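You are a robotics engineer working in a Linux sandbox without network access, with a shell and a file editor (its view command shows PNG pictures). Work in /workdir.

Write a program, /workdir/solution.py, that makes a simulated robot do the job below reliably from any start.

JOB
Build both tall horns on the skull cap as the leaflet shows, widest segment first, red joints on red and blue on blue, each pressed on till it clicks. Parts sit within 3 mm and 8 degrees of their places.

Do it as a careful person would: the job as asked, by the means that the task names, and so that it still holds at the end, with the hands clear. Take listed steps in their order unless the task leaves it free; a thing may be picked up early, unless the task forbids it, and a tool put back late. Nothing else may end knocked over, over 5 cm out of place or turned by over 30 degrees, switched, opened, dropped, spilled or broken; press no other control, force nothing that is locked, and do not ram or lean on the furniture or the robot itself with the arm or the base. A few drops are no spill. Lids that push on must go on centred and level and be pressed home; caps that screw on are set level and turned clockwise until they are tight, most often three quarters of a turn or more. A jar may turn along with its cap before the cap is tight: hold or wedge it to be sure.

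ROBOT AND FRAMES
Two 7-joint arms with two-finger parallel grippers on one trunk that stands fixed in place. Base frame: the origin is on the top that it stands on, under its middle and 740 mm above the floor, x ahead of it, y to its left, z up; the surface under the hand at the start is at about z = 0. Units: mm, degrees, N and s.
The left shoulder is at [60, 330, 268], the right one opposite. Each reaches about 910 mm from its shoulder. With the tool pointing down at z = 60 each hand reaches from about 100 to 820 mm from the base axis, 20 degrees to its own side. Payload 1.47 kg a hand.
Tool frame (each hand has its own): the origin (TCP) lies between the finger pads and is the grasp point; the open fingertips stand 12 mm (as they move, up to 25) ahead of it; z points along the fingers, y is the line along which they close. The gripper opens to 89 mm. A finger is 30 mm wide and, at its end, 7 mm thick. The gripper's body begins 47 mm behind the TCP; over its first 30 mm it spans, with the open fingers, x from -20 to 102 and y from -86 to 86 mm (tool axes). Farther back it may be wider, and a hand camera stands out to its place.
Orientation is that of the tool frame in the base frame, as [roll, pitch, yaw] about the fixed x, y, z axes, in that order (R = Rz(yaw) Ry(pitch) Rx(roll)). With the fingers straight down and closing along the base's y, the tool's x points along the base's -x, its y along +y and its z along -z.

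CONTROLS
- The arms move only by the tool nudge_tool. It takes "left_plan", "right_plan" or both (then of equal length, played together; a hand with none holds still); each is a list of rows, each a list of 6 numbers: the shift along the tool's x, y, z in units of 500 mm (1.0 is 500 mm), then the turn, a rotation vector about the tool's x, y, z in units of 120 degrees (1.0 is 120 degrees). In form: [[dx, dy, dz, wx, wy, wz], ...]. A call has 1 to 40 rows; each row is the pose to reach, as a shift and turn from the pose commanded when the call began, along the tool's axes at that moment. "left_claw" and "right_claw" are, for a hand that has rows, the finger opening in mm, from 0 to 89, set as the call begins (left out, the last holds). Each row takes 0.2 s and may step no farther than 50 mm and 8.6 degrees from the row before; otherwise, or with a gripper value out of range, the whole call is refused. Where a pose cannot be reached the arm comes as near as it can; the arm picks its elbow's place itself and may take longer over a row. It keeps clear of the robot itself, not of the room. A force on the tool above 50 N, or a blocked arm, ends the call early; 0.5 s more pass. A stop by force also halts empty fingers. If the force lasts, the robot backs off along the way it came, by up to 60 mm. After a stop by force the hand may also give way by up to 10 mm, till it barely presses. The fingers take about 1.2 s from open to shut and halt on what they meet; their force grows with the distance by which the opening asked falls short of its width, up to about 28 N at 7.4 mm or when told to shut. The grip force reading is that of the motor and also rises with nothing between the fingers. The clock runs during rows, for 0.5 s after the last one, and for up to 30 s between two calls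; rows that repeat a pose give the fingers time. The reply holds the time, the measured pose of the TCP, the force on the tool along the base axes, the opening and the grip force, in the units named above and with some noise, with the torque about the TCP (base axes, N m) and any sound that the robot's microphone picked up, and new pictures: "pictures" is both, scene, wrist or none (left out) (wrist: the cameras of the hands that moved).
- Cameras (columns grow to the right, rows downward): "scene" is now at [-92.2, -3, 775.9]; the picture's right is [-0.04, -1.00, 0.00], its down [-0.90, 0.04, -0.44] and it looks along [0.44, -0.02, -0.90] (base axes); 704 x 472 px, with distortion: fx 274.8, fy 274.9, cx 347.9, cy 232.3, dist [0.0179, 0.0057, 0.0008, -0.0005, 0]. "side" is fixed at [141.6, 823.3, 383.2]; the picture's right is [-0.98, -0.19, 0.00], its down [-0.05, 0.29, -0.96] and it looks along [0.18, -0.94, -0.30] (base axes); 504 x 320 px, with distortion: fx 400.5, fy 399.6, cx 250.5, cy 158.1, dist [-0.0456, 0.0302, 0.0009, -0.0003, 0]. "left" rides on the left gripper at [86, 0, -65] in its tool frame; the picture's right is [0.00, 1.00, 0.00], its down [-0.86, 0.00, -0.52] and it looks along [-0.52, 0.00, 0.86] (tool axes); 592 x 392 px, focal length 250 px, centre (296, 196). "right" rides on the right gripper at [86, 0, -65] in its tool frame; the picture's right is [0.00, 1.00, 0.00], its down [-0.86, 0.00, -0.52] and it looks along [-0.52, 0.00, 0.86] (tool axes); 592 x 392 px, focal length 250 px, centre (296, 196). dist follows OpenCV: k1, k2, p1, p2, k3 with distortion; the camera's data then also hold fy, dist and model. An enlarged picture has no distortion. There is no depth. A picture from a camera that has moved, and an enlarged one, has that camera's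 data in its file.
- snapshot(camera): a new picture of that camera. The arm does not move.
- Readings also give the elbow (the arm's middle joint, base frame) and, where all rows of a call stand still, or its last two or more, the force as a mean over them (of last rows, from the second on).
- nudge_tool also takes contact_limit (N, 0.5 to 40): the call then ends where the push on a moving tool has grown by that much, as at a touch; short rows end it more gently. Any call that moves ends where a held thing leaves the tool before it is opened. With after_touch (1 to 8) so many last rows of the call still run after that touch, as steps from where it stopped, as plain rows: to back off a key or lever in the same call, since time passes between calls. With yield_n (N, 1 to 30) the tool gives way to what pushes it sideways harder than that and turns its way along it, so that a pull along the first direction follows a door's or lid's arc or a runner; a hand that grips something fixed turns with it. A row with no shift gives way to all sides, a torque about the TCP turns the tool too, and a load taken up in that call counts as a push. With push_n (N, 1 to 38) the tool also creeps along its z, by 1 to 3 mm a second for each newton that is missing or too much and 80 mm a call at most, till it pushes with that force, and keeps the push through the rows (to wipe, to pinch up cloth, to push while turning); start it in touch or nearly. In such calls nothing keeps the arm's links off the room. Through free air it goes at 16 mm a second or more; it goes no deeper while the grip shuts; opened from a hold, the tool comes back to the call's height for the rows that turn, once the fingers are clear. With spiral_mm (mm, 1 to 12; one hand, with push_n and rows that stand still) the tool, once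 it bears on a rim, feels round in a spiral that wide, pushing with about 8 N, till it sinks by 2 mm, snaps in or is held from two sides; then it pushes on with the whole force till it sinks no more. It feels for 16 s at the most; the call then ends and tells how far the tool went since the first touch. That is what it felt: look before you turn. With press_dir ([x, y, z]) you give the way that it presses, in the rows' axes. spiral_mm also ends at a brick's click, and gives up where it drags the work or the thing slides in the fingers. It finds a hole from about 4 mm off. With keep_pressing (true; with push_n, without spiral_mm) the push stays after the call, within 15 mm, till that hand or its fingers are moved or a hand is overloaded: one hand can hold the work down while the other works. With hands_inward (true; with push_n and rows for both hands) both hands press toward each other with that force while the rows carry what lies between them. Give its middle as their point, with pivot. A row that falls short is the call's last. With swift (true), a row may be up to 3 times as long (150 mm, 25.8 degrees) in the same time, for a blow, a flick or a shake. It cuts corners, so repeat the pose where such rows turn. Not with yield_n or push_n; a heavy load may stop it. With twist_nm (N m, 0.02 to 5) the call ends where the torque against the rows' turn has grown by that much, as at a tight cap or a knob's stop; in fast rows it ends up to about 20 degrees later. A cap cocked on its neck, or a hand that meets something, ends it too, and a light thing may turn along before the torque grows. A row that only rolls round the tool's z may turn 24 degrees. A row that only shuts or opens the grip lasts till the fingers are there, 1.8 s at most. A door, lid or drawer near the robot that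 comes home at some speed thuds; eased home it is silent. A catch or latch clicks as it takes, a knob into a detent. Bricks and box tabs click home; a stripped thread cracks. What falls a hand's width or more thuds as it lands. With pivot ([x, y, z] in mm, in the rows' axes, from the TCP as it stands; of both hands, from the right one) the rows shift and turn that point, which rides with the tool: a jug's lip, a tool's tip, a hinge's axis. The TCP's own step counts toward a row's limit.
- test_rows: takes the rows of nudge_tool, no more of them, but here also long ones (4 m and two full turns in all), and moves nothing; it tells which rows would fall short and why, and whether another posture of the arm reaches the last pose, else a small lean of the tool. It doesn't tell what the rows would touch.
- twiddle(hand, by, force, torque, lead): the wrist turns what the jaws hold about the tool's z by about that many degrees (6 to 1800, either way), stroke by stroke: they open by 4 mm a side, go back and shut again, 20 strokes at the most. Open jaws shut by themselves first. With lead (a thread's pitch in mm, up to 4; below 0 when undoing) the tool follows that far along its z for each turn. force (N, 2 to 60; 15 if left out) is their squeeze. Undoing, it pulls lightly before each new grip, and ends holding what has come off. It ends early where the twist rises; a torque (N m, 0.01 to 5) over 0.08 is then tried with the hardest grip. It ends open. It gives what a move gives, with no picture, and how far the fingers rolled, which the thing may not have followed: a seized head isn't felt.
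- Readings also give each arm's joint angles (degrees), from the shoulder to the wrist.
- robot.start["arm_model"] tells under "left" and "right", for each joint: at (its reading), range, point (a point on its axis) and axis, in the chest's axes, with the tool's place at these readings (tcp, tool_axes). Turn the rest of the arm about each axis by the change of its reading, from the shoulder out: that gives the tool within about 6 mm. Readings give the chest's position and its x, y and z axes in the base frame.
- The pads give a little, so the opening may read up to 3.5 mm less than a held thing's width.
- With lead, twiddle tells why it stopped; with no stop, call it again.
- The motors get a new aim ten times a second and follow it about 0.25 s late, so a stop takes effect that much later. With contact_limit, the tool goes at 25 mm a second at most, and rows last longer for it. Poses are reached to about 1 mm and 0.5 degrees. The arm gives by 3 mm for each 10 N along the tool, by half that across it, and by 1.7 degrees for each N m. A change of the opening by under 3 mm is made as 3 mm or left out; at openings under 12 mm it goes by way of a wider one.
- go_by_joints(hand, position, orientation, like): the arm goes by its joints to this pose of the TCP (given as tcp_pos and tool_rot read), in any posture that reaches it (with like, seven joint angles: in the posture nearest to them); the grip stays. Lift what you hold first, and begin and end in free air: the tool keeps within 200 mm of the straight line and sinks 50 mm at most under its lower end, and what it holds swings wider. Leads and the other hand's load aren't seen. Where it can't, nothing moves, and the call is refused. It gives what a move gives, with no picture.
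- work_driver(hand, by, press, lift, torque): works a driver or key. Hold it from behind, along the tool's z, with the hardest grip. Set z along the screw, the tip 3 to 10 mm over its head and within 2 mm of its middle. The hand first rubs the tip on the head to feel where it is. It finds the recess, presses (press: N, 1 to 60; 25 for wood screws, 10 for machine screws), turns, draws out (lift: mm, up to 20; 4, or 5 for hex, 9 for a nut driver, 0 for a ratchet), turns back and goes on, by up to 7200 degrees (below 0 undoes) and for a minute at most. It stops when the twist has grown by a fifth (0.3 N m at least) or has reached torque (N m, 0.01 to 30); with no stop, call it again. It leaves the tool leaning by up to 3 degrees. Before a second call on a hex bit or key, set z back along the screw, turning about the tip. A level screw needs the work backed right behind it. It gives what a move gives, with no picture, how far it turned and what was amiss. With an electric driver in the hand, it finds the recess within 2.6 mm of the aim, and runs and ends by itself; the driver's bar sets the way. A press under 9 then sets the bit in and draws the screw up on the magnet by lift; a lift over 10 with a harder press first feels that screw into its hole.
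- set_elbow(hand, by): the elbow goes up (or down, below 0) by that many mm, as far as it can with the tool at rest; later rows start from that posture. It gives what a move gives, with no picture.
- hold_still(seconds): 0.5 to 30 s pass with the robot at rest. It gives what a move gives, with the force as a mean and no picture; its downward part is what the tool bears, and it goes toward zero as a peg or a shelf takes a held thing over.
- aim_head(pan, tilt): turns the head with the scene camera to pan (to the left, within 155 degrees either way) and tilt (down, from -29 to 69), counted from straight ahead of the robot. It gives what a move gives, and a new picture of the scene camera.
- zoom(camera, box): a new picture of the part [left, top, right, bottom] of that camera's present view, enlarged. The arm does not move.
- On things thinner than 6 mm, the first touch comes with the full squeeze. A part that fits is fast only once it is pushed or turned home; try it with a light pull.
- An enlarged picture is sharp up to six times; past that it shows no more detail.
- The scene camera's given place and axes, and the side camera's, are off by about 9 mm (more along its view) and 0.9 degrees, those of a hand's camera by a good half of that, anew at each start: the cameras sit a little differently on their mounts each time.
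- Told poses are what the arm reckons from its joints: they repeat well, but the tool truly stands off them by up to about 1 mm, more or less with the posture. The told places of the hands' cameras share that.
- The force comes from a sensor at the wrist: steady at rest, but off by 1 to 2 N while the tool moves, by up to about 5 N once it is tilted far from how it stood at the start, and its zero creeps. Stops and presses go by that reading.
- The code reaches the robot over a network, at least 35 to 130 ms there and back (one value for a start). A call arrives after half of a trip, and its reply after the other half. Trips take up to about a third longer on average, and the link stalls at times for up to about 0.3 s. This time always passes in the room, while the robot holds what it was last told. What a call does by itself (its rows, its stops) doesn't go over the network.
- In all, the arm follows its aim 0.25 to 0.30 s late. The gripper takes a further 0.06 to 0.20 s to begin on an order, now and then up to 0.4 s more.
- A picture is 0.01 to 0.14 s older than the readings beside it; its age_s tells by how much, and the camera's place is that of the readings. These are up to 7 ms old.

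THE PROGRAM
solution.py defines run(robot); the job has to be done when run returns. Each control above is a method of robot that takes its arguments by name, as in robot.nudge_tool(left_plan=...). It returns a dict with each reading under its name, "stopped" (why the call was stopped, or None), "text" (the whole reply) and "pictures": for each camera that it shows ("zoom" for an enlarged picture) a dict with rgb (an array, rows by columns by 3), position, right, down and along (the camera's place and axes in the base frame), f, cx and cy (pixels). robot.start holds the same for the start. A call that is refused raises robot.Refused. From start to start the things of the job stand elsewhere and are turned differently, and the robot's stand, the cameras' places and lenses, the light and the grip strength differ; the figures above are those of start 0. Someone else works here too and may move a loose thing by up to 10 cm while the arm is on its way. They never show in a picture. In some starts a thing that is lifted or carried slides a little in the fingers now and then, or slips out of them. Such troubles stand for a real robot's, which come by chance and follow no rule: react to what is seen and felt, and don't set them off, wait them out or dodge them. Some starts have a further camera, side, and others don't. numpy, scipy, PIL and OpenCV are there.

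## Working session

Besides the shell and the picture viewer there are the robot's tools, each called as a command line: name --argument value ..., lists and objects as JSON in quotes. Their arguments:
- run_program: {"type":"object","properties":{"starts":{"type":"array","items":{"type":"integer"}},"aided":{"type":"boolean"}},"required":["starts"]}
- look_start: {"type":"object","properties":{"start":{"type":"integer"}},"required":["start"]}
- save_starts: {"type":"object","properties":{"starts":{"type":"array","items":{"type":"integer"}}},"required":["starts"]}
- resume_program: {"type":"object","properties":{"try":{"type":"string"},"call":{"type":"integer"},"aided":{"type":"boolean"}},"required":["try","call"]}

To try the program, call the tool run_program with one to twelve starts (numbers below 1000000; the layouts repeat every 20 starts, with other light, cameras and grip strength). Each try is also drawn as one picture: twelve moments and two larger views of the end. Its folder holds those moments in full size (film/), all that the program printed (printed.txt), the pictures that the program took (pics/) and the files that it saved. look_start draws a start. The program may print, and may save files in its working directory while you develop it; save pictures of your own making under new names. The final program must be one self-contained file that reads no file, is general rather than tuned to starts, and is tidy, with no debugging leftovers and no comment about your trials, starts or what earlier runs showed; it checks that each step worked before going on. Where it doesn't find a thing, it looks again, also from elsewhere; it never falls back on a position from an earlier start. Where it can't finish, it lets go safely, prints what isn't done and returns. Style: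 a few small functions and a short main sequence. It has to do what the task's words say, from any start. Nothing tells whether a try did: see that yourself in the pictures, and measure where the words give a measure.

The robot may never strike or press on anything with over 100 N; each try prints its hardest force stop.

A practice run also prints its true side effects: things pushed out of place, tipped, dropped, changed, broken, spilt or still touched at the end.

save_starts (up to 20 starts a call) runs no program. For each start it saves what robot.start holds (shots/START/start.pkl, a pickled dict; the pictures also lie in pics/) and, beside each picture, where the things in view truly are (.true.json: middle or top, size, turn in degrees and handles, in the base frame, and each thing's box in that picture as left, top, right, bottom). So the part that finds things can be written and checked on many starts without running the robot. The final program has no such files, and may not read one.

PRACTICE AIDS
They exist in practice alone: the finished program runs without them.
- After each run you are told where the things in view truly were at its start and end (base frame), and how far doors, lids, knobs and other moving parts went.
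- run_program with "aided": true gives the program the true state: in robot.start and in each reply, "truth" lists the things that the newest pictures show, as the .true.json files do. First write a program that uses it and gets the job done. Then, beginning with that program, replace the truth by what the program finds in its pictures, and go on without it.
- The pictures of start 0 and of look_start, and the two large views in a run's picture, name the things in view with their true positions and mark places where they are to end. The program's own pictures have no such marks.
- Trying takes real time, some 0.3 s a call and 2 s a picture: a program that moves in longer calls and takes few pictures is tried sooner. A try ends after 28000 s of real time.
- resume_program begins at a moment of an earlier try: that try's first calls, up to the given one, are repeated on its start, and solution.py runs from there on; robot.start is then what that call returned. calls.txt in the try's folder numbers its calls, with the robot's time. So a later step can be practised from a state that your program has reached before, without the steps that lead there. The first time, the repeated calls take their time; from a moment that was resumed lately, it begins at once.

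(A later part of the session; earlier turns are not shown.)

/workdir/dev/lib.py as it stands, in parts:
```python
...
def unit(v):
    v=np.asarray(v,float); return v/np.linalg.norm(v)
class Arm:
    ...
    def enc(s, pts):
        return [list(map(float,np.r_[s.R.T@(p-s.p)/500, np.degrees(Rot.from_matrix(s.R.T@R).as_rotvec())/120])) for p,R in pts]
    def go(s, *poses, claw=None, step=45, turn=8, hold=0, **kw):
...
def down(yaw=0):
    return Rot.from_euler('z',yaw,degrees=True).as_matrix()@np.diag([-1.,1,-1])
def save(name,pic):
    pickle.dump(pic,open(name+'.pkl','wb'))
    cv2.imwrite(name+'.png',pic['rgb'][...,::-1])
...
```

```bash
cd /workdir; cat > dev/kin.py <<'EOF'
class Kin:
    def __init__(s, start, side):
        m=start['arm_model'][side]
        s.at=np.array(m['at']); s.ax=np.array([unit(a) for a in m['axis']]); s.pt=np.array(m['point'])+[0,0,268.]
        s.tcp=np.array(m['tcp'])+[0,0,268.]; s.R=Rot.from_matrix(np.array(m['tool_axes']).T).as_matrix(); s.lim=np.array(m['range'])
    def fk(s,q):
        Q=Rot.from_rotvec(s.ax*np.radians(np.array(q)-s.at)[:,None]).as_matrix()
        R=np.eye(3);t=np.zeros(3);P=[];A=[]
        for a,p,Qi in zip(s.ax,s.pt,Q):
            P.append(R@p+t);A.append(R@a)
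            t=t+R@(p-Qi@p);R=R@Qi
        return np.array(P),np.array(A),R@s.tcp+t,R@s.R
    def ik(s,p,R,q,q1=None,n=60):
        q=np.array(q,float)
        if q1 is not None: q[0]=q1
        for i in range(n):
            P,A,t,Rt=s.fk(q)
            e=np.r_[(p-t)/300,Rot.from_matrix(R@Rt.T).as_rotvec()]
            if np.abs(e).max()<1e-4: return q
            J=np.r_[np.cross(A,t-P).T/300,A.T]
            if q1 is not None: J[:,0]=0
            d=J.T@np.linalg.solve(J@J.T+1e-4*np.eye(6),e)
            d*=min(1,0.4/np.abs(d).max())
            q=np.clip(q+np.degrees(d),s.lim[:,0],s.lim[:,1])
        return None
def rpy(R): return [float(x) for x in Rot.from_matrix(R).as_euler('xyz',degrees=True)]
EOF
cat > dev/e2.py <<'EOF'
def run(robot):
    L=Arm(robot,'left'); K=Kin(robot.start,'left')
    def show(t,r): print(t,r['clock'],r['left_tcp_pos'],r['left_joint angles'],r['left_elbow'],r['stopped'])
    def goj(p,R,q1,q7):
        q=K.ik(np.array(p,float),R,[q1,0,-q1,120,0,60,q7],q1); print('want',q.round(1))
        r=robot.go_by_joints(hand='left',position=list(map(float,p)),orientation=rpy(R),like=list(map(float,q))); L.last=r; L.p=np.array(p,float);L.R=R
        show('goj',r); return r
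    r=goj((360,330,200),down(0),-40,-170+0)if False else None
    r=goj((360,250,200),down(0),-30,-160); print(r['text'])
    for i in range(3): show('still',L.go((L.p,L.R),hold=9))
    for z in (150,100,150,200): show('z',L.go(((360,250,z),down(0)),step=10))
    t=robot.test_rows(left_plan=L.enc([(np.array((260,40,200.)),down(0))])); print(t)
    t=robot.test_rows(left_plan=L.enc([(np.array((194,274,100.)),down(0))])); print(t)
    t=robot.test_rows(left_plan=L.enc([(np.array((274,281,30.)),down(28))])); print(t)
    t=robot.test_rows(left_plan=L.enc([(np.array((194,164,30.)),down(19))])); print(t)
    t=robot.test_rows(left_plan=L.enc([(np.array((194,-274,30.)),down(-19))])); print(t)
    for y in (200,150,100,50,100,150,200,250,300): show('y',L.go(((360,y,200),down(0))))
    for a in (-30,-60,0,30,60,0): show('a',L.go(((360,300,200),down(a))))
    for x in (320,290,320,360): show('x',L.go(((x,300,200),down(0))))
    r=robot.set_elbow(hand='left',by=-30); show('elbow',r); print(r['text'])
    r=robot.set_elbow(hand='left',by=60); show('elbow',r)
    r=goj((260,38,200),down(0),40,-130)
    for z in (150,120,150,200,280): show('z',L.go(((260,38,z),down(0)),step=10))
EOF
cat dev/lib.py dev/kin.py dev/e2.py > solution.py
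```

```text
(no output)
```

run_program --starts '[0]'

```text
start 0: the program crashed; ended at 0 s after 0 calls; force stops 0; side effects: none; picture: runs/003_start0/film.png
truly, at the start (base frame, mm): red-jointed horn segment middle [365.0, 230.0, 27.0], turned -81.0 degrees; red-jointed horn segment middle [274.0, 281.0, 27.0], turned -62.0 degrees; red-jointed horn segment middle [194.0, 164.0, 27.0], turned -71.0 degrees; red-jointed horn segment middle [363.0, 320.0, 26.0], turned -109.0 degrees; red-jointed horn segment middle [195.0, 254.0, 26.0], turned -104.0 degrees; red-jointed horn segment middle [361.0, 144.0, 26.0], turned -64.0 degrees; red-jointed horn tip middle [283.0, 183.0, 36.0], turned -125.0 degrees; blue-jointed horn segment middle [275.0, -300.0, 27.0], turned -67.0 degrees; blue-jointed horn segment middle [361.0, -161.0, 27.0], turned -69.0 degrees; blue-jointed horn segment middle [361.0, -339.0, 27.0], turned -92.0 degrees; blue-jointed horn segment middle [278.0, -210.0, 26.0], turned -104.0 degrees; blue-jointed horn segment middle [366.0, -255.0, 26.0], turned -105.0 degrees; blue-jointed horn segment middle [194.0, -274.0, 26.0], turned -107.0 degrees; blue-jointed horn tip middle [200.0, -181.0, 36.0], turned -94.0 degrees; tall horn leaflet middle [543.0, -53.0, 133.0], turned -96.0 degrees; skull cap middle [260.0, -10.0, 37.0], turned -90.0 degrees
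truly, at the end (base frame, mm): red-jointed horn segment middle [365.0, 230.0, 27.0], turned -81.0 degrees; red-jointed horn segment middle [274.0, 281.0, 27.0], turned -62.0 degrees; red-jointed horn segment middle [194.0, 164.0, 27.0], turned -71.0 degrees; red-jointed horn segment middle [363.0, 320.0, 26.0], turned -109.0 degrees; red-jointed horn segment middle [195.0, 254.0, 26.0], turned -104.0 degrees; red-jointed horn segment middle [361.0, 144.0, 26.0], turned -64.0 degrees; red-jointed horn tip middle [283.0, 183.0, 36.0], turned -125.0 degrees; blue-jointed horn segment middle [275.0, -300.0, 27.0], turned -67.0 degrees; blue-jointed horn segment middle [361.0, -161.0, 27.0], turned -69.0 degrees; blue-jointed horn segment middle [361.0, -339.0, 27.0], turned -92.0 degrees; blue-jointed horn segment middle [278.0, -210.0, 26.0], turned -104.0 degrees; blue-jointed horn segment middle [366.0, -255.0, 26.0], turned -105.0 degrees; blue-jointed horn segment middle [194.0, -274.0, 26.0], turned -107.0 degrees; blue-jointed horn tip middle [200.0, -181.0, 36.0], turned -94.0 degrees; tall horn leaflet middle [543.0, -53.0, 133.0], turned -96.0 degrees; skull cap middle [260.0, -10.0, 37.0], turned -90.0 degrees
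Traceback (most recent call last):
  File "solution.py", line 88, in run
    r=goj((360,250,200),down(0),-30,-160); print(r['text'])
  File "solution.py", line 84, in goj
    q=K.ik(np.array(p,float),R,[q1,0,-q1,120,0,60,q7],q1); print('want',q.round(1))
                                                                        ^^^^^^^
AttributeError: 'NoneType' object has no attribute 'round'
```

```bash
cd /workdir; cat runs/$(ls runs | tail -1)/printed.txt | cut -c1-600
```

```text
Traceback (most recent call last):
  File "solution.py", line 88, in run
    r=goj((360,250,200),down(0),-30,-160); print(r['text'])
  File "solution.py", line 84, in goj
    q=K.ik(np.array(p,float),R,[q1,0,-q1,120,0,60,q7],q1); print('want',q.round(1))
                                                                        ^^^^^^^
AttributeError: 'NoneType' object has no attribute 'round'
```

```bash
cd /workdir; cat > dev/kin.py <<'EOF'
LIM=np.array([[-175.0, 175.0], [-116.0, 118.0], [-175.0, 175.0], [-3.0, 181.0], [-175.0, 175.0], [-95.0, 178.0], [-175.0, 175.0]])
UPPER=np.array([52.5,0,293.]); FORE=np.array([-77.5,0,342.5]); HAND=np.array([-76.,0,246.8]); R0=np.diag([-1.,-1,1])
def rz(a):
    c,s=np.cos(a),np.sin(a); o=np.zeros_like(c)
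    return np.stack([c,-s,o,s,c,o,o,o,o+1],-1).reshape(np.shape(a)+(3,3))
def ry(a):
    c,s=np.cos(a),np.sin(a); o=np.zeros_like(c)
    return np.stack([c,o,s,o,o+1,o,-s,o,c],-1).reshape(np.shape(a)+(3,3))
def T(M): return np.swapaxes(M,-1,-2)
def nrm(v): return v/np.linalg.norm(v,axis=-1,keepdims=True)
class Kin:
    def __init__(s, side):
        s.sg=-1 if side=='left' else 1
        s.S=np.array([60,-330.*s.sg,268]); s.flip=np.array([s.sg,1]*3+[s.sg])
    def fk(s,q):
        q=np.radians(np.array(q,float)*s.flip); F=[]; R=np.eye(3)
        for i in range(7):
            R=R@(ry if i%2 else rz)(q[...,i]); F.append(R)
        E=s.S+F[2]@UPPER; W=E+F[3]@FORE
        return F,E,W,W+F[5]@HAND,F[6]@R0
    def ik(s,p,R,step=2):
        q7=np.radians(np.arange(-174,175,step))
        R6=R@R0@rz(-q7); d=p-R6@HAND-s.S; n=np.linalg.norm(d,axis=1); d=d/n[:,None]
        a,b=np.linalg.norm(UPPER),np.linalg.norm(FORE)
        with np.errstate(invalid='ignore'):
            q4=np.arccos((n*n-a*a-b*b)/(2*a*b))+np.arctan2(UPPER[0],UPPER[2])-np.arctan2(FORE[0],FORE[2])
            v=nrm(UPPER+ry(q4)@FORE); f0=ry(q4)[:,:,2]; c=(v*f0).sum(1)
            a6=R6[:,:,1]; e1=d-a6*(d*a6).sum(1)[:,None]; m=np.linalg.norm(e1,axis=1); e1/=m[:,None]; e2=np.cross(a6,e1)
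            out=[]
            fr=lambda x,y:np.stack([x,nrm(np.cross(x,y)),np.cross(x,nrm(np.cross(x,y)))],-1)
            for k in (1,-1):
                f=e1*(c/m)[:,None]+k*e2*np.sqrt(1-(c/m)**2)[:,None]
                R3=fr(d,f)@T(fr(v,f0)); M=T(R3@ry(q4))@R6
                q5=np.arctan2(-M[:,0,1],M[:,1,1]); q6=np.arctan2(-M[:,2,0],M[:,2,2])
                for j in (1,-1):
                    out.append(np.stack([np.arctan2(j*R3[:,1,2],j*R3[:,0,2]),j*np.arccos(R3[:,2,2]),np.arctan2(j*R3[:,2,1],-j*R3[:,2,0]),q4,q5,q6,q7],1))
        q=np.degrees(np.concatenate(out))*s.flip
        return q[((q>LIM[:,0])&(q<LIM[:,1])).all(1)]
def rpy(R): return [float(x) for x in Rot.from_matrix(R).as_euler('xyz',degrees=True)]
EOF
cat > /tmp/a.py <<'EOF'
exec(open('dev/lib.py').read()); exec(open('dev/kin.py').read())
np.set_printoptions(suppress=True,precision=1,linewidth=150)
K=Kin('left')
print(K.fk([52.5, -49.5, -28.6, 133.9, -21.4, 91.6, -147.8])[1:])
for p in [(360,250,200),(365,230,30),(274,281,30),(283,183,30),(260,38,70),(194,-274,30)]:
    q=K.ik(np.array(p,float),down(0),8); F,E,W,t,R=K.fk(q)
    print(p,np.abs(t-p).max(),np.abs(R-down(0)).max())
    k=(np.abs(q[:,4])<90)&(np.abs(q[:,0])<100)&(E[:,2]>380)
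    print(np.c_[q,E][k])
EOF
python3 /tmp/a.py
```

```text
(array([-37.5, 498.3, 493.3]), array([265.1, 340.4, 576. ]), array([330. , 299.5, 329.4]), array([[-1.,  0.,  0.],
       [ 0.,  1., -0.],
       [-0., -0., -1.]]))
(360, 250, 200) 4.263256414560601e-13 2.5299291301870904e-15
[[ -93.7   62.1  123.8  145.4  -47.6   84.  -122.    87.8  577.6  430.8]
 [ -26.   -37.8   36.7  148.6   23.8   65.3  174.   -57.8  237.5  525.2]
 [ -38.2  -44.6   46.2  147.6   32.6   70.1  166.   -57.9  188.9  502.1]
 [ -48.9  -53.6   52.9  146.4   41.2   76.9  158.   -51.2  138.9  467.4]
 [ -58.7  -65.    56.8  145.    49.5   86.5  150.   -34.    90.5  417.8]
 [  86.3  -62.1  -56.2  145.4  -47.6   84.  -122.    87.8  577.6  430.8]
 [  76.4  -51.3  -51.5  146.7  -39.2   75.1 -130.    50.9  542.1  476.7]
 [  65.4  -42.9  -44.2  147.9  -30.6   68.8 -138.    21.9  501.4  508.4]
 [  52.8  -36.6  -34.1  148.7  -21.7   64.5 -146.    -1.   459.   529.3]
 [  38.1  -32.4  -21.2  149.3  -12.7   61.9 -154.   -19.2  416.1  541.7]
 [  21.5  -30.3   -6.1  149.6   -3.5   60.7 -162.   -33.7  372.9  547.2]
 [   4.4  -30.6    9.7  149.6    5.6   60.8 -170.   -45.   329.2  546.5]]
(365, 230, 30) 4.547473508864641e-13 1.7225096887653038e-15
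[[ -79.3   47.    88.3  153.4  -68.6   51.7 -114.   151.7  531.7  466.8]
 [ -79.3   30.9   88.4  155.1  -55.9   38.3 -122.   139.7  469.4  518.6]
 [ -80.    21.3   90.1  156.6  -44.4   31.2 -130.   130.1  425.6  541.1]
 [ -82.    14.4   93.6  157.8  -33.3   27.  -138.   121.6  391.9  552.6]
 [ -86.6    9.1  100.1  158.7  -22.1   24.5 -146.   113.8  364.2  558.8]
 [ -99.7    4.8  115.5  159.3  -11.    23.1 -154.   106.4  339.7  561.9]
 [ -61.8  -14.7   86.6  157.8   33.7   27.1  174.    72.5  242.5  552.2]
 [ -63.7  -21.6   90.   156.6   44.9   31.4  166.    59.3  210.1  540.5]
 [ -64.4  -31.4   91.7  155.1   56.4   38.7  158.    40.9  168.6  517.4]
 [ -64.4  -47.9   91.6  153.3   69.1   52.5  150.    13.2  110.5  463.5]
 [ 100.   -21.3  -89.9  156.6  -44.4   31.2 -130.   130.1  425.6  541.1]
 [  98.   -14.4  -86.4  157.8  -33.3   27.  -138.   121.6  391.9  552.6]
 [  93.4   -9.1  -79.9  158.7  -22.1   24.5 -146.   113.8  364.2  558.8]
 [  80.3   -4.8  -64.5  159.3  -11.    23.1 -154.   106.4  339.7  561.9]
 [  16.    -2.2    2.1  159.5    0.2   22.7 -162.    99.   316.7  562.8]
 [ -44.9   -4.9   65.4  159.3   11.4   23.2 -170.    91.3  293.8  561.8]]
(274, 281, 30) 2.8421709430404007e-13 1.2150736049165115e-15
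[[  -8.5  -25.    32.6  177.9   30.3   26.8  174.   -18.9  289.6  552.2]
 [ -18.7  -28.    46.8  176.7   42.7   30.4  166.   -28.2  259.8  543.5]
 [ -28.9  -34.    60.3  175.3   54.7   36.5  158.   -42.4  221.4  525.6]
 [ -38.2  -45.8   72.7  173.6   67.    48.   150.   -65.5  167.4  483.5]
 [  66.4  -51.2  -75.9  173.1  -70.7   53.2 -122.    18.3  552.1  461.7]
 [  57.4  -36.4  -63.9  174.8  -58.    38.9 -130.    16.   486.2  517.5]
 [  47.3  -29.3  -50.6  176.4  -46.    31.7 -138.    12.4  441.6  539.8]
 [  37.1  -25.7  -36.5  177.6  -33.8   27.6 -146.     7.9  408.5  550.4]
 [  27.3  -23.9  -22.4  178.5  -21.2   25.3 -154.     3.1  382.   555.5]
 [  18.4  -23.2   -8.6  179.    -8.3   24.2 -162.    -1.8  358.8  557.7]
 [   9.8  -23.1    4.9  179.1    4.7   24.1 -170.    -6.8  337.   558. ]]
(283, 183, 30) 2.8421709430404007e-13 8.798716777928797e-16
[[ -77.6   50.7   95.7  163.5  -71.8   54.2  -98.   158.9  537.1  457.6]
 [ -82.6   33.3  101.9  165.3  -59.    38.7 -106.   130.5  473.7  519. ]
 [ -89.5   23.9  110.8  166.8  -47.4   31.  -114.   109.9  431.4  543.4]
 [ -99.2   18.2  122.8  168.1  -36.    26.5 -122.    93.3  400.6  555.2]
 [ -29.7  -31.5   76.9  165.5   57.2   37.3  174.   -38.8  214.7  524. ]
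 [ -34.9  -47.1   83.5  163.8   69.6   50.9  166.   -82.7  166.7  471.9]
 [  97.4  -33.3  -78.1  165.3  -59.    38.7 -106.   130.5  473.7  519. ]
 [  90.5  -23.9  -69.2  166.8  -47.4   31.  -114.   109.9  431.4  543.4]
 [  80.8  -18.2  -57.2  168.1  -36.    26.5 -122.    93.3  400.6  555.2]
 [  68.1  -14.6  -41.6  169.1  -24.4   23.9 -130.    79.   376.2  561.4]
 [  52.4  -12.6  -22.7  169.7  -12.7   22.4 -138.    66.   355.4  564.5]
 [  34.8  -11.8   -1.6  169.9   -0.9   21.9 -146.    53.6  336.3  565.5]
 [  16.9  -12.4   19.6  169.7   10.9   22.3 -154.    41.   317.4  564.8]
 [   0.8  -14.2   38.9  169.2   22.7   23.6 -162.    27.3  297.5  562.1]
 [ -12.3  -17.5   55.1  168.3   34.2   26.  -170.    11.   275.2  556.5]]
(260, 38, 70) 5.400124791776761e-13 1.468494516482941e-15
[[ -38.2   66.9   95.5  145.6  -72.2   74.2  -74.   302.6  454.3  387.5]
 [ -41.    44.6   94.2  147.3  -58.5   55.1  -82.   247.4  423.6  479.4]
 [ -43.5   31.4   95.5  148.9  -46.9   45.1  -90.   203.4  394.1  520.9]
 [ -47.    22.    99.   150.2  -35.9   39.2  -98.   167.6  369.3  542.7]
 [ -52.9   14.7  105.6  151.2  -25.    35.5 -106.   137.   348.1  555. ]
 [ -65.8    8.9  119.6  151.9  -14.1   33.4 -114.   109.7  329.2  561.5]
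 [  76.1   -4.9  -20.9  152.1   -3.3   32.5 -122.    83.9  311.5  564.1]
 [  14.5   -6.1   42.   152.1    7.6   32.7 -130.    58.5  294.1  563.5]
 [  -9.6  -11.1   67.4  151.6   18.4   34.  -138.    32.2  276.1  559.4]
 [ -18.7  -17.4   77.5  150.8   29.3   36.7 -146.     3.5  256.7  550.9]
 [ -23.4  -25.4   82.7  149.7   40.2   41.2 -154.   -29.1  234.7  535.5]
 [ -26.3  -36.    85.2  148.3   51.5   48.5 -162.   -67.9  208.3  507.6]
 [ -28.8  -51.8   85.7  146.7   63.5   61.  -170.  -114.4  174.5  452.4]]
(194, -274, 30) 2.8421709430404007e-13 6.263827666481048e-16
[[  37.9   60.1   56.3   86.2  -53.7   63.5  -74.   245.   130.5  388.8]
 [  48.2   50.4   38.6   87.8  -36.1   54.8  -82.   203.4  120.4  423.3]
 [  59.3   45.2   23.1   88.9  -21.3   50.3  -90.   165.9  111.5  440.2]
 [  70.8   42.8    8.3   89.5   -7.6   48.2  -98.   130.7  103.5  447.7]
 [  82.6   42.7   -6.4   89.6    5.8   48.1 -106.    96.2   95.8  448.1]
 [  94.3   44.8  -21.2   89.1   19.5   49.9 -114.    61.    88.2  441.6]
 [ -97.4  -42.7  173.6   89.6    5.8   48.1 -106.    96.2   95.8  448.1]
 [ -85.7  -44.8  158.8   89.1   19.5   49.9 -114.    61.    88.2  441.6]
 [ -74.6  -49.5  143.4   88.    34.1   54.  -122.    23.7   80.5  426.2]
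 [ -64.2  -58.5  126.2   86.4   51.2   62.  -130.   -17.6   72.1  394.8]]
```

```bash
cd /workdir; cat > dev/e2.py <<'EOF'
def run(robot):
    L=Arm(robot,'left'); K=Kin('left')
    def show(t,r): print(t,r['clock'],r['left_tcp_pos'],r['left_joint angles'],r['left_elbow'],r['stopped'])
    def goj(p,R,ey):
        q=K.ik(np.array(p,float),R); E=K.fk(q)[1]
        c=np.abs(E[:,1]-ey)+1e3*(np.abs(q[:,4])>90)+1e3*(np.abs(q[:,0])>100)+1e3*(E[:,2]<400)
        q=q[c.argmin()]; print('want',q.round(1))
        r=robot.go_by_joints(hand='left',position=list(map(float,p)),orientation=rpy(R),like=list(map(float,q))); L.last=r; L.p=np.array(p,float);L.R=R
        show('goj',r); return r
    r=goj((360,250,200),down(90),280); print(r['text'])
    for i in range(3): show('still',L.go((L.p,L.R),hold=9))
    for z in (150,100,150,200): show('z',L.go(((360,250,z),down(90)),step=10))
    for p,a in [((260,40,200),90),((194,254,30),90),((274,281,30),118),((194,164,30),109),((283,183,30),55),((194,-274,30),71),((275,-300,30),113)]:
        t=robot.test_rows(left_plan=L.enc([(np.array((p[0],p[1],200.)),down(a)),(np.array(p,float),down(a))])); print(p,t if p[0]==260 else t['text'])
    for y in (200,150,100,50,100,150,200,250,300): show('y',L.go(((360,y,200),down(90))))
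    for a in (60,30,90,120,150,90): show('a',L.go(((360,300,200),down(a))))
    for x in (320,290,320,360): show('x',L.go(((x,300,200),down(90))))
    r=robot.set_elbow(hand='left',by=-30); show('elbow',r)
    r=robot.set_elbow(hand='left',by=60); show('elbow',r)
    r=goj((260,38,200),down(90),290)
    for z in (150,120,150,200,280): show('z',L.go(((260,38,z),down(90)),step=10))
    r=goj((260,38,200),down(-90),290)
    r=goj((360,300,200),down(-90),290)
    for z in (150,120,150,200,280): show('z',L.go(((360,300,z),down(-90)),step=45))
EOF
cat dev/lib.py dev/kin.py dev/e2.py > solution.py
```

```text
(no output)
```

run_program --starts '[0]' --aided true

```text
start 0: the program ran to its end; ended at 60 s after 49 calls; force stops 0; side effects: none; picture: runs/004_start0/film.png
truly, at the start (base frame, mm): red-jointed horn segment middle [365.0, 230.0, 27.0], turned -81.0 degrees; red-jointed horn segment middle [274.0, 281.0, 27.0], turned -62.0 degrees; red-jointed horn segment middle [194.0, 164.0, 27.0], turned -71.0 degrees; red-jointed horn segment middle [363.0, 320.0, 26.0], turned -109.0 degrees; red-jointed horn segment middle [195.0, 254.0, 26.0], turned -104.0 degrees; red-jointed horn segment middle [361.0, 144.0, 26.0], turned -64.0 degrees; red-jointed horn tip middle [283.0, 183.0, 36.0], turned -125.0 degrees; blue-jointed horn segment middle [275.0, -300.0, 27.0], turned -67.0 degrees; blue-jointed horn segment middle [361.0, -161.0, 27.0], turned -69.0 degrees; blue-jointed horn segment middle [361.0, -339.0, 27.0], turned -92.0 degrees; blue-jointed horn segment middle [278.0, -210.0, 26.0], turned -104.0 degrees; blue-jointed horn segment middle [366.0, -255.0, 26.0], turned -105.0 degrees; blue-jointed horn segment middle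 [194.0, -274.0, 26.0], turned -107.0 degrees; blue-jointed horn tip middle [200.0, -181.0, 36.0], turned -94.0 degrees; tall horn leaflet middle [543.0, -53.0, 133.0], turned -96.0 degrees; skull cap middle [260.0, -10.0, 37.0], turned -90.0 degrees
truly, at the end (base frame, mm): red-jointed horn segment middle [365.0, 230.0, 27.0], turned -81.0 degrees; red-jointed horn segment middle [274.0, 281.0, 27.0], turned -62.0 degrees; red-jointed horn segment middle [194.0, 164.0, 27.0], turned -71.0 degrees; red-jointed horn segment middle [363.0, 320.0, 26.0], turned -109.0 degrees; red-jointed horn segment middle [195.0, 254.0, 26.0], turned -104.0 degrees; red-jointed horn segment middle [361.0, 144.0, 26.0], turned -64.0 degrees; red-jointed horn tip middle [283.0, 183.0, 36.0], turned -125.0 degrees; blue-jointed horn segment middle [275.0, -300.0, 27.0], turned -67.0 degrees; blue-jointed horn segment middle [361.0, -161.0, 27.0], turned -69.0 degrees; blue-jointed horn segment middle [361.0, -339.0, 27.0], turned -92.0 degrees; blue-jointed horn segment middle [278.0, -210.0, 26.0], turned -104.0 degrees; blue-jointed horn segment middle [366.0, -255.0, 26.0], turned -105.0 degrees; blue-jointed horn segment middle [194.0, -274.0, 26.0], turned -107.0 degrees; blue-jointed horn tip middle [200.0, -181.0, 36.0], turned -94.0 degrees; tall horn leaflet middle [543.0, -53.0, 133.0], turned -96.0 degrees; bath lid middle [296.0, 500.0, 42.0], turned -90.0 degrees
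59.6, 299.8, 199.5] [-13.2, -33.7, 17.3, 150.9, 10.8, 62.1, -93.6] [-54.1, 286.9, 540.0] None
a 31.6 [360.1, 300.0, 199.8] [-20.0, -35.1, 23.3, 150.6, 14.9, 63.0, -67.2] [-54.1, 266.0, 535.9] None
a 33.0 [360.1, 299.5, 199.9] [-26.9, -37.1, 29.3, 150.4, 19.4, 64.3, -41.2] [-54.0, 244.0, 528.9] None
a 35.1 [360.0, 299.7, 199.7] [-13.5, -33.7, 17.6, 150.7, 10.9, 62.3, -93.9] [-54.0, 286.1, 539.9] None
x 35.9 [319.8, 300.0, 200.2] [-12.2, -44.2, 16.8, 156.8, 12.6, 66.5, -95.0] [-100.9, 280.0, 513.0] None
x 36.7 [289.9, 299.8, 199.8] [-10.2, -52.1, 15.5, 160.7, 12.8, 70.7, -94.9] [-133.9, 280.9, 488.0] None
x 37.4 [320.0, 299.9, 199.8] [-11.6, -43.5, 16.2, 156.5, 12.1, 66.5, -94.6] [-99.1, 282.0, 514.8] None
x 38.2 [359.8, 300.3, 199.9] [-13.2, -33.5, 17.2, 150.6, 10.6, 62.4, -93.7] [-53.1, 288.1, 540.1] None
elbow 39.4 [359.9, 300.1, 199.8] [-39.2, -42.1, 39.6, 149.5, 27.3, 67.9, -108.7] [-48.1, 199.1, 513.1] None
elbow 40.6 [359.8, 300.0, 199.9] [-17.5, -34.5, 21.2, 150.7, 13.3, 62.8, -96.0] [-54.1, 274.1, 536.9] None
want [ -0.4 -33.3  50.3 140.9  27.9  64.7 -58. ]
goj 42.1 [258.9, 37.3, 199.8] [1.1, -32.4, 49.4, 141.0, 26.5, 64.1, -56.5] [-69.2, 293.2, 533.9] None
z 43.7 [259.7, 37.6, 149.7] [-1.1, -27.6, 55.1, 145.9, 27.9, 54.3, -56.3] [-48.0, 285.1, 542.0] None
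z 44.8 [259.6, 38.1, 120.3] [-2.9, -23.2, 59.0, 148.3, 27.1, 47.6, -55.1] [-28.0, 281.1, 547.9] None
z 46.0 [260.1, 38.3, 150.3] [-1.3, -28.0, 55.2, 146.0, 28.3, 54.4, -56.7] [-49.9, 284.1, 541.1] None
z 47.6 [259.9, 38.2, 199.7] [1.1, -32.5, 49.2, 141.1, 26.8, 64.1, -56.9] [-68.9, 292.9, 533.9] None
z 49.8 [260.1, 38.4, 279.9] [1.3, -35.4, 42.9, 130.7, 23.7, 77.9, -56.7] [-78.9, 297.0, 528.9] None
want [ -0.4 -33.3  50.3 140.9  27.9  64.7 122. ]
goj 54.0 [260.3, 37.9, 199.6] [-1.0, -33.6, 50.7, 141.0, 28.5, 64.7, 121.4] [-73.9, 287.0, 530.1] None
want [-13.6 -33.8  17.7 150.8  11.   62.2  86. ]
goj 55.5 [359.9, 300.7, 199.8] [-13.7, -33.9, 17.6, 150.9, 11.0, 62.2, 86.0] [-55.0, 285.8, 539.1] None
z 56.4 [360.1, 300.2, 149.5] [-13.7, -29.1, 19.7, 156.4, 11.8, 51.9, 86.4] [-32.3, 289.1, 548.1] None
z 57.2 [359.2, 300.1, 119.5] [-13.8, -25.2, 20.7, 159.2, 12.0, 45.2, 86.7] [-14.0, 293.1, 554.1] None
z 58.0 [359.3, 299.9, 150.1] [-13.6, -29.6, 19.6, 156.7, 11.9, 51.9, 86.4] [-35.1, 289.1, 547.0] None
z 59.0 [359.3, 300.0, 200.0] [-13.7, -34.2, 17.9, 151.1, 11.0, 62.1, 86.2] [-56.0, 285.0, 539.0] None
z 59.9 [359.6, 300.5, 279.8] [-14.3, -37.0, 15.6, 139.7, 9.4, 76.1, 86.2] [-68.0, 283.1, 533.0] None
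```

```bash
cd /workdir; cat runs/$(ls runs | tail -1)/printed.txt | cut -c1-600
```

```text
want [-11.8 -33.1  24.4 149.2  14.8  62.3 -88. ]
goj 2.2 [359.6, 250.7, 199.5] [-11.1, -32.8, 23.5, 149.2, 14.4, 62.4, -87.7] [-52.0, 287.0, 539.9] None
clock: 2.2
left_tcp_pos: [359.6, 250.7, 199.5]
left_tool_rot: [179.8, -0.2, -89.9]
left_wrist_force: [-0.2, -0.3, 0.3]
left_moment: [0.05, -0.03, 0.0]
left_width: 88.7
left_grasp_force: 0.1
left_joint angles: [-11.1, -32.8, 23.5, 149.2, 14.4, 62.4, -87.7]
left_elbow: [-52.0, 287.0, 539.9]
right_tcp_pos: [446.4, -121.3, 277.0]
right_tool_rot: [179.9, 0.0, -180.0]
right_wrist_force: [0.0, 0.2, 0.0]
right_moment: [-0.02, 0.0, -0.01]
right_width: 88.7
right_grasp_force: 0.1
right_joint angles: [41.5, -7.6, -12.4, 117.0, -1.7, 70.4, -150.3]
right_elbow: [75.8, -331.0, 565.2]
chest position: [-0.1, 0.0, 267.9]
chest axes: [[1.0, 0.0, 0.0], [0.0, 1.0, 0.0], [0.0, 0.0, 1.0]]
head pan, tilt: [-2.5, 63.8]
still 4.8 [359.6, 250.3, 199.8] [-11.0, -32.8, 23.4, 149.2, 14.4, 62.3, -87.8] [-52.0, 287.0, 539.9] None
still 7.3 [359.6, 250.4, 199.8] [-11.0, -32.8, 23.5, 149.2, 14.4, 62.3, -87.8] [-52.0, 287.0, 539.9] None
still 9.9 [359.6, 250.4, 199.8] [-11.0, -32.8, 23.5, 149.2, 14.4, 62.3, -87.8] [-52.0, 287.0, 539.9] None
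z 11.5 [360.1, 249.6, 149.5] [-10.4, -27.8, 25.3, 154.6, 15.0, 52.0, -87.2] [-28.9, 290.8, 548.9] None
z 13.1 [359.6, 249.9, 99.9] [-10.7, -20.2, 27.2, 158.6, 14.5, 40.6, -86.1] [8.0, 296.0, 559.0] None
z 14.6 [359.8, 250.2, 150.4] [-11.2, -28.2, 25.9, 154.6, 15.5, 52.2, -87.6] [-31.1, 289.2, 548.9] None
z 16.2 [359.6, 249.9, 200.4] [-10.5, -32.8, 23.1, 149.2, 14.2, 62.3, -87.6] [-53.0, 288.0, 540.0] None
(260, 40, 200) {'stopped': None, 'text': 'every row is in reach', 'every row is in reach': '', 'truth': [{'name': 'red-jointed horn segment', 'centre': [365.0, 230.0, 27.0], 'size': [54.0, 54.0, 36.0], 'yaw': -81.0, 'tilt': 0, 'foot_top_z': [9.0, 45.0]}, {'name': 'red-jointed horn segment', 'centre': [274.0, 281.0, 27.0], 'size': [52.0, 49.0, 36.0], 'yaw': -62.0, 'tilt': 0, 'foot_top_z': [9.0, 45.0]}, {'name': 'red-jointed horn segment', 'centre': [194.0, 164.0, 27.0], 'size': [51.0, 46.0, 36.0], 'yaw': -71.0, 'tilt': 0, 'foot_top_z': [9.0, 45.0]}, {'name': 'red-jointed horn segment', 'centre'
(194, 254, 30) left hand would fall short: row 2 (row 2: joint 2, 4 at its end (1 is at the shoulder); short by 49.0 mm and 0.0 degrees; another posture of the arm reaches the last pose)
(274, 281, 30) every row is in reach
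(194, 164, 30) every row is in reach
(283, 183, 30) every row is in reach
(194, -274, 30) every row is in reach
(275, -300, 30) every row is in reach
y 17.5 [359.6, 199.4, 199.5] [-7.7, -30.0, 28.5, 146.4, 15.9, 61.6, -80.3] [-41.8, 291.1, 545.2] None
y 18.5 [360.1, 149.7, 200.0] [-7.5, -26.4, 35.4, 142.3, 17.2, 61.0, -73.6] [-27.0, 287.9, 549.9] None
y 19.5 [359.6, 99.2, 200.5] [-6.7, -21.1, 41.2, 137.4, 15.9, 59.9, -65.6] [-4.1, 287.8, 556.0] None
y 20.4 [360.5, 49.8, 200.6] [-6.9, -13.9, 47.3, 131.5, 12.1, 58.7, -56.7] [29.2, 287.1, 561.1] None
y 21.4 [359.8, 99.7, 199.9] [-7.4, -21.4, 41.7, 137.6, 16.6, 59.8, -66.3] [-5.3, 286.1, 555.0] None
y 22.4 [359.6, 150.3, 200.0] [-6.9, -26.5, 34.8, 142.6, 17.3, 60.8, -73.7] [-28.1, 289.0, 549.1] None
y 23.4 [359.7, 200.0, 200.1] [-7.7, -30.2, 28.4, 146.5, 16.0, 61.7, -80.4] [-43.1, 290.9, 544.9] None
y 24.3 [359.9, 250.2, 200.0] [-11.0, -32.9, 23.6, 149.2, 14.4, 62.3, -87.7] [-53.2, 287.1, 540.0] None
y 25.3 [360.0, 300.3, 200.2] [-13.6, -33.7, 17.5, 150.7, 11.0, 62.4, -94.1] [-53.9, 286.1, 540.0] None
a 26.7 [359.7, 299.9, 200.0] [-7.9, -32.9, 12.5, 150.8, 7.6, 61.9, -121.0] [-54.1, 303.1, 541.9] None
a 28.0 [359.8, 300.2, 200.0] [-0.9, -32.4, 6.2, 150.9, 3.5, 61.5, -147.3] [-53.0, 323.1, 543.0] None
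a 30.2 [359.6, 299.8, 199.5] [-13.2, -33.7, 17.3, 150.9, 10.8, 62.1, -93.6] [-54.1, 286.9, 540.0] None
a 31.6 [360.1, 300.0, 199.8] [-20.0, -35.1, 23.3, 150.6, 14.9, 63.0, -67.2] [-54.1, 266.0, 535.9] None
a 33.0 [360.1, 299.5, 199.9] [-26.9, -37.1, 29.3, 150.4, 19.4, 64.3, -41.2] [-54.0, 244.0, 528.9] None
a 35.1 [360.0, 299.7, 199.7] [-13.5, -33.7, 17.6, 150.7, 10.9, 62.3, -93.9] [-54.0, 286.1, 539.9] None
x 35.9 [319.8, 300.0, 200.2] [-12.2, -44.2, 16.8, 156.8, 12.6, 66.5, -95.0] [-100.9, 280.0, 513.0] None
x 36.7 [289.9, 299.8, 199.8] [-10.2, -52.1, 15.5, 160.7, 12.8, 70.7, -94.9] [-133.9, 280.9, 488.0] None
x 37.4 [320.0, 299.9, 199.8] [-11.6, -43.5, 16.2, 156.5, 12.1, 66.5, -94.6] [-99.1, 282.0, 514.8] None
x 38.2 [359.8, 300.3, 199.9] [-13.2, -33.5, 17.2, 150.6, 10.6, 62.4, -93.7] [-53.1, 288.1, 540.1] None
elbow 39.4 [359.9, 300.1, 199.8] [-39.2, -42.1, 39.6, 149.5, 27.3, 67.9, -108.7] [-48.1, 199.1, 513.1] None
elbow 40.6 [359.8, 300.0, 199.9] [-17.5, -34.5, 21.2, 150.7, 13.3, 62.8, -96.0] [-54.1, 274.1, 536.9] None
want [ -0.4 -33.3  50.3 140.9  27.9  64.7 -58. ]
goj 42.1 [258.9, 37.3, 199.8] [1.1, -32.4, 49.4, 141.0, 26.5, 64.1, -56.5] [-69.2, 293.2, 533.9] None
z 43.7 [259.7, 37.6, 149.7] [-1.1, -27.6, 55.1, 145.9, 27.9, 54.3, -56.3] [-48.0, 285.1, 542.0] None
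z 44.8 [259.6, 38.1, 120.3] [-2.9, -23.2, 59.0, 148.3, 27.1, 47.6, -55.1] [-28.0, 281.1, 547.9] None
z 46.0 [260.1, 38.3, 150.3] [-1.3, -28.0, 55.2, 146.0, 28.3, 54.4, -56.7] [-49.9, 284.1, 541.1] None
z 47.6 [259.9, 38.2, 199.7] [1.1, -32.5, 49.2, 141.1, 26.8, 64.1, -56.9] [-68.9, 292.9, 533.9] None
z 49.8 [260.1, 38.4, 279.9] [1.3, -35.4, 42.9, 130.7, 23.7, 77.9, -56.7] [-78.9, 297.0, 528.9] None
want [ -0.4 -33.3  50.3 140.9  27.9  64.7 122. ]
goj 54.0 [260.3, 37.9, 199.6] [-1.0, -33.6, 50.7, 141.0, 28.5, 64.7, 121.4] [-73.9, 287.0, 530.1] None
want [-13.6 -33.8  17.7 150.8  11.   62.2  86. ]
goj 55.5 [359.9, 300.7, 199.8] [-13.7, -33.9, 17.6, 150.9, 11.0, 62.2, 86.0] [-55.0, 285.8, 539.1] None
z 56.4 [360.1, 300.2, 149.5] [-13.7, -29.1, 19.7, 156.4, 11.8, 51.9, 86.4] [-32.3, 289.1, 548.1] None
z 57.2 [359.2, 300.1, 119.5] [-13.8, -25.2, 20.7, 159.2, 12.0, 45.2, 86.7] [-14.0, 293.1, 554.1] None
z 58.0 [359.3, 299.9, 150.1] [-13.6, -29.6, 19.6, 156.7, 11.9, 51.9, 86.4] [-35.1, 289.1, 547.0] None
z 59.0 [359.3, 300.0, 200.0] [-13.7, -34.2, 17.9, 151.1, 11.0, 62.1, 86.2] [-56.0, 285.0, 539.0] None
z 59.9 [359.6, 300.5, 279.8] [-14.3, -37.0, 15.6, 139.7, 9.4, 76.1, 86.2] [-68.0, 283.1, 533.0] None
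```

```bash
cd /workdir; cat >> dev/kin.py <<'EOF'
BALLS=[  # frame, origin (0 shoulder, 1 elbow, 2 wrist, 3 tcp), x, inboard, z, radius
 (0,0,0,0,-230,60),(0,0,0,0,-160,52),(0,0,0,0,-80,54),(0,0,0,0,0,58),
 (1,0,0,75,0,58),(1,0,0,75,70,56),(1,0,0,65,130,56),(1,0,0,0,150,52),
 (2,0,0,0,210,52),(2,1,-20,0,-30,54),(2,1,0,0,0,54),
 (3,1,0,-72,0,54),(3,1,-40,-72,45,52),(3,1,-75,-65,95,52),(3,1,-77,0,130,48),(3,1,-77,0,200,46),
 (4,2,0,0,-85,48),(4,2,0,-45,-70,46),(4,2,0,-50,0,48),(4,2,0,0,0,48),
 (5,2,-76,0,0,46),(5,2,-76,0,60,44),(5,2,-76,0,115,48),
]
def balls(K,q):
    F,E,W,t,R=K.fk(q); O=[K.S,E,W,t]
    return np.stack([O[o]+F[f]@np.array([x,y*K.sg,z]) for f,o,x,y,z,r in BALLS],-2), np.array([b[5] for b in BALLS])
EOF
cat > /tmp/a.py <<'EOF'
exec(open('dev/lib.py').read()); exec(open('dev/kin.py').read())
from PIL import Image
W=Image.new('RGB',(1408,944+450))
k=0
for i,c in [(0,'scene'),(7,'scene'),(2,'scene'),(14,'scene'),(2,'side'),(7,'side')]:
    s=pickle.load(open(f'shots/{i}/start.pkl','rb')); p=s['pictures'][c]; im=p['rgb'].copy()
    for side in ('left','right'):
        K=Kin(side); B,r=balls(K,s[side+'_joint angles'])
        Rm=np.array([p['right'],p['down'],p['along']]); Kk=np.array([[p['f'],0,p['cx']],[0,p['fy'],p['cy']],[0,0,1]])
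        for b,rr in zip(B,r):
            d=Rm@(b-p['position']); n=np.linalg.norm(d); u=unit(np.cross(d,[0,1,0.1]));v=np.cross(d/n,u)
            a=np.linspace(0,6.283,40)[:,None]; P=d*(1-(rr/n)**2)+rr*np.sqrt(1-(rr/n)**2)*(np.cos(a)*u+np.sin(a)*v)
            if (P[:,2]<0.5*n).any(): continue
            uv=cv2.projectPoints(P,np.zeros(3),np.zeros(3),Kk,p['dist'])[0]
            cv2.polylines(im,[uv.astype(np.int32)],True,(255,0,0),1)
    I=Image.fromarray(im); I=I.resize((704,int(I.height*704/I.width)))
    W.paste(I,((k%2)*704,(k//2)*472)); k+=1
W.save('pics/m1.png')
K=Kin('right')
B,r=balls(K,[32.2, -21.8, -8.5, 127.1, -3.6, 74.4, -155.1]); print((B[:,1]-r).min())
for i in range(20):
    s=pickle.load(open(f'shots/{i}/start.pkl','rb')); B,r=balls(K,s['right_joint angles']); print(i,(B[:,1]-r).min().round(),end='; ')
EOF
python3 /tmp/a.py
```

```text
-488.3812764263919
0 -447.0; 1 -477.0; 2 -484.0; 3 -487.0; 4 -487.0; 5 -482.0; 6 -488.0; 7 -426.0; 8 -535.0; 9 -455.0; 10 -470.0; 11 -488.0; 12 -483.0; 13 -489.0; 14 -476.0; 15 -488.0; 16 -488.0; 17 -485.0; 18 -484.0; 19 -489.0; 
```

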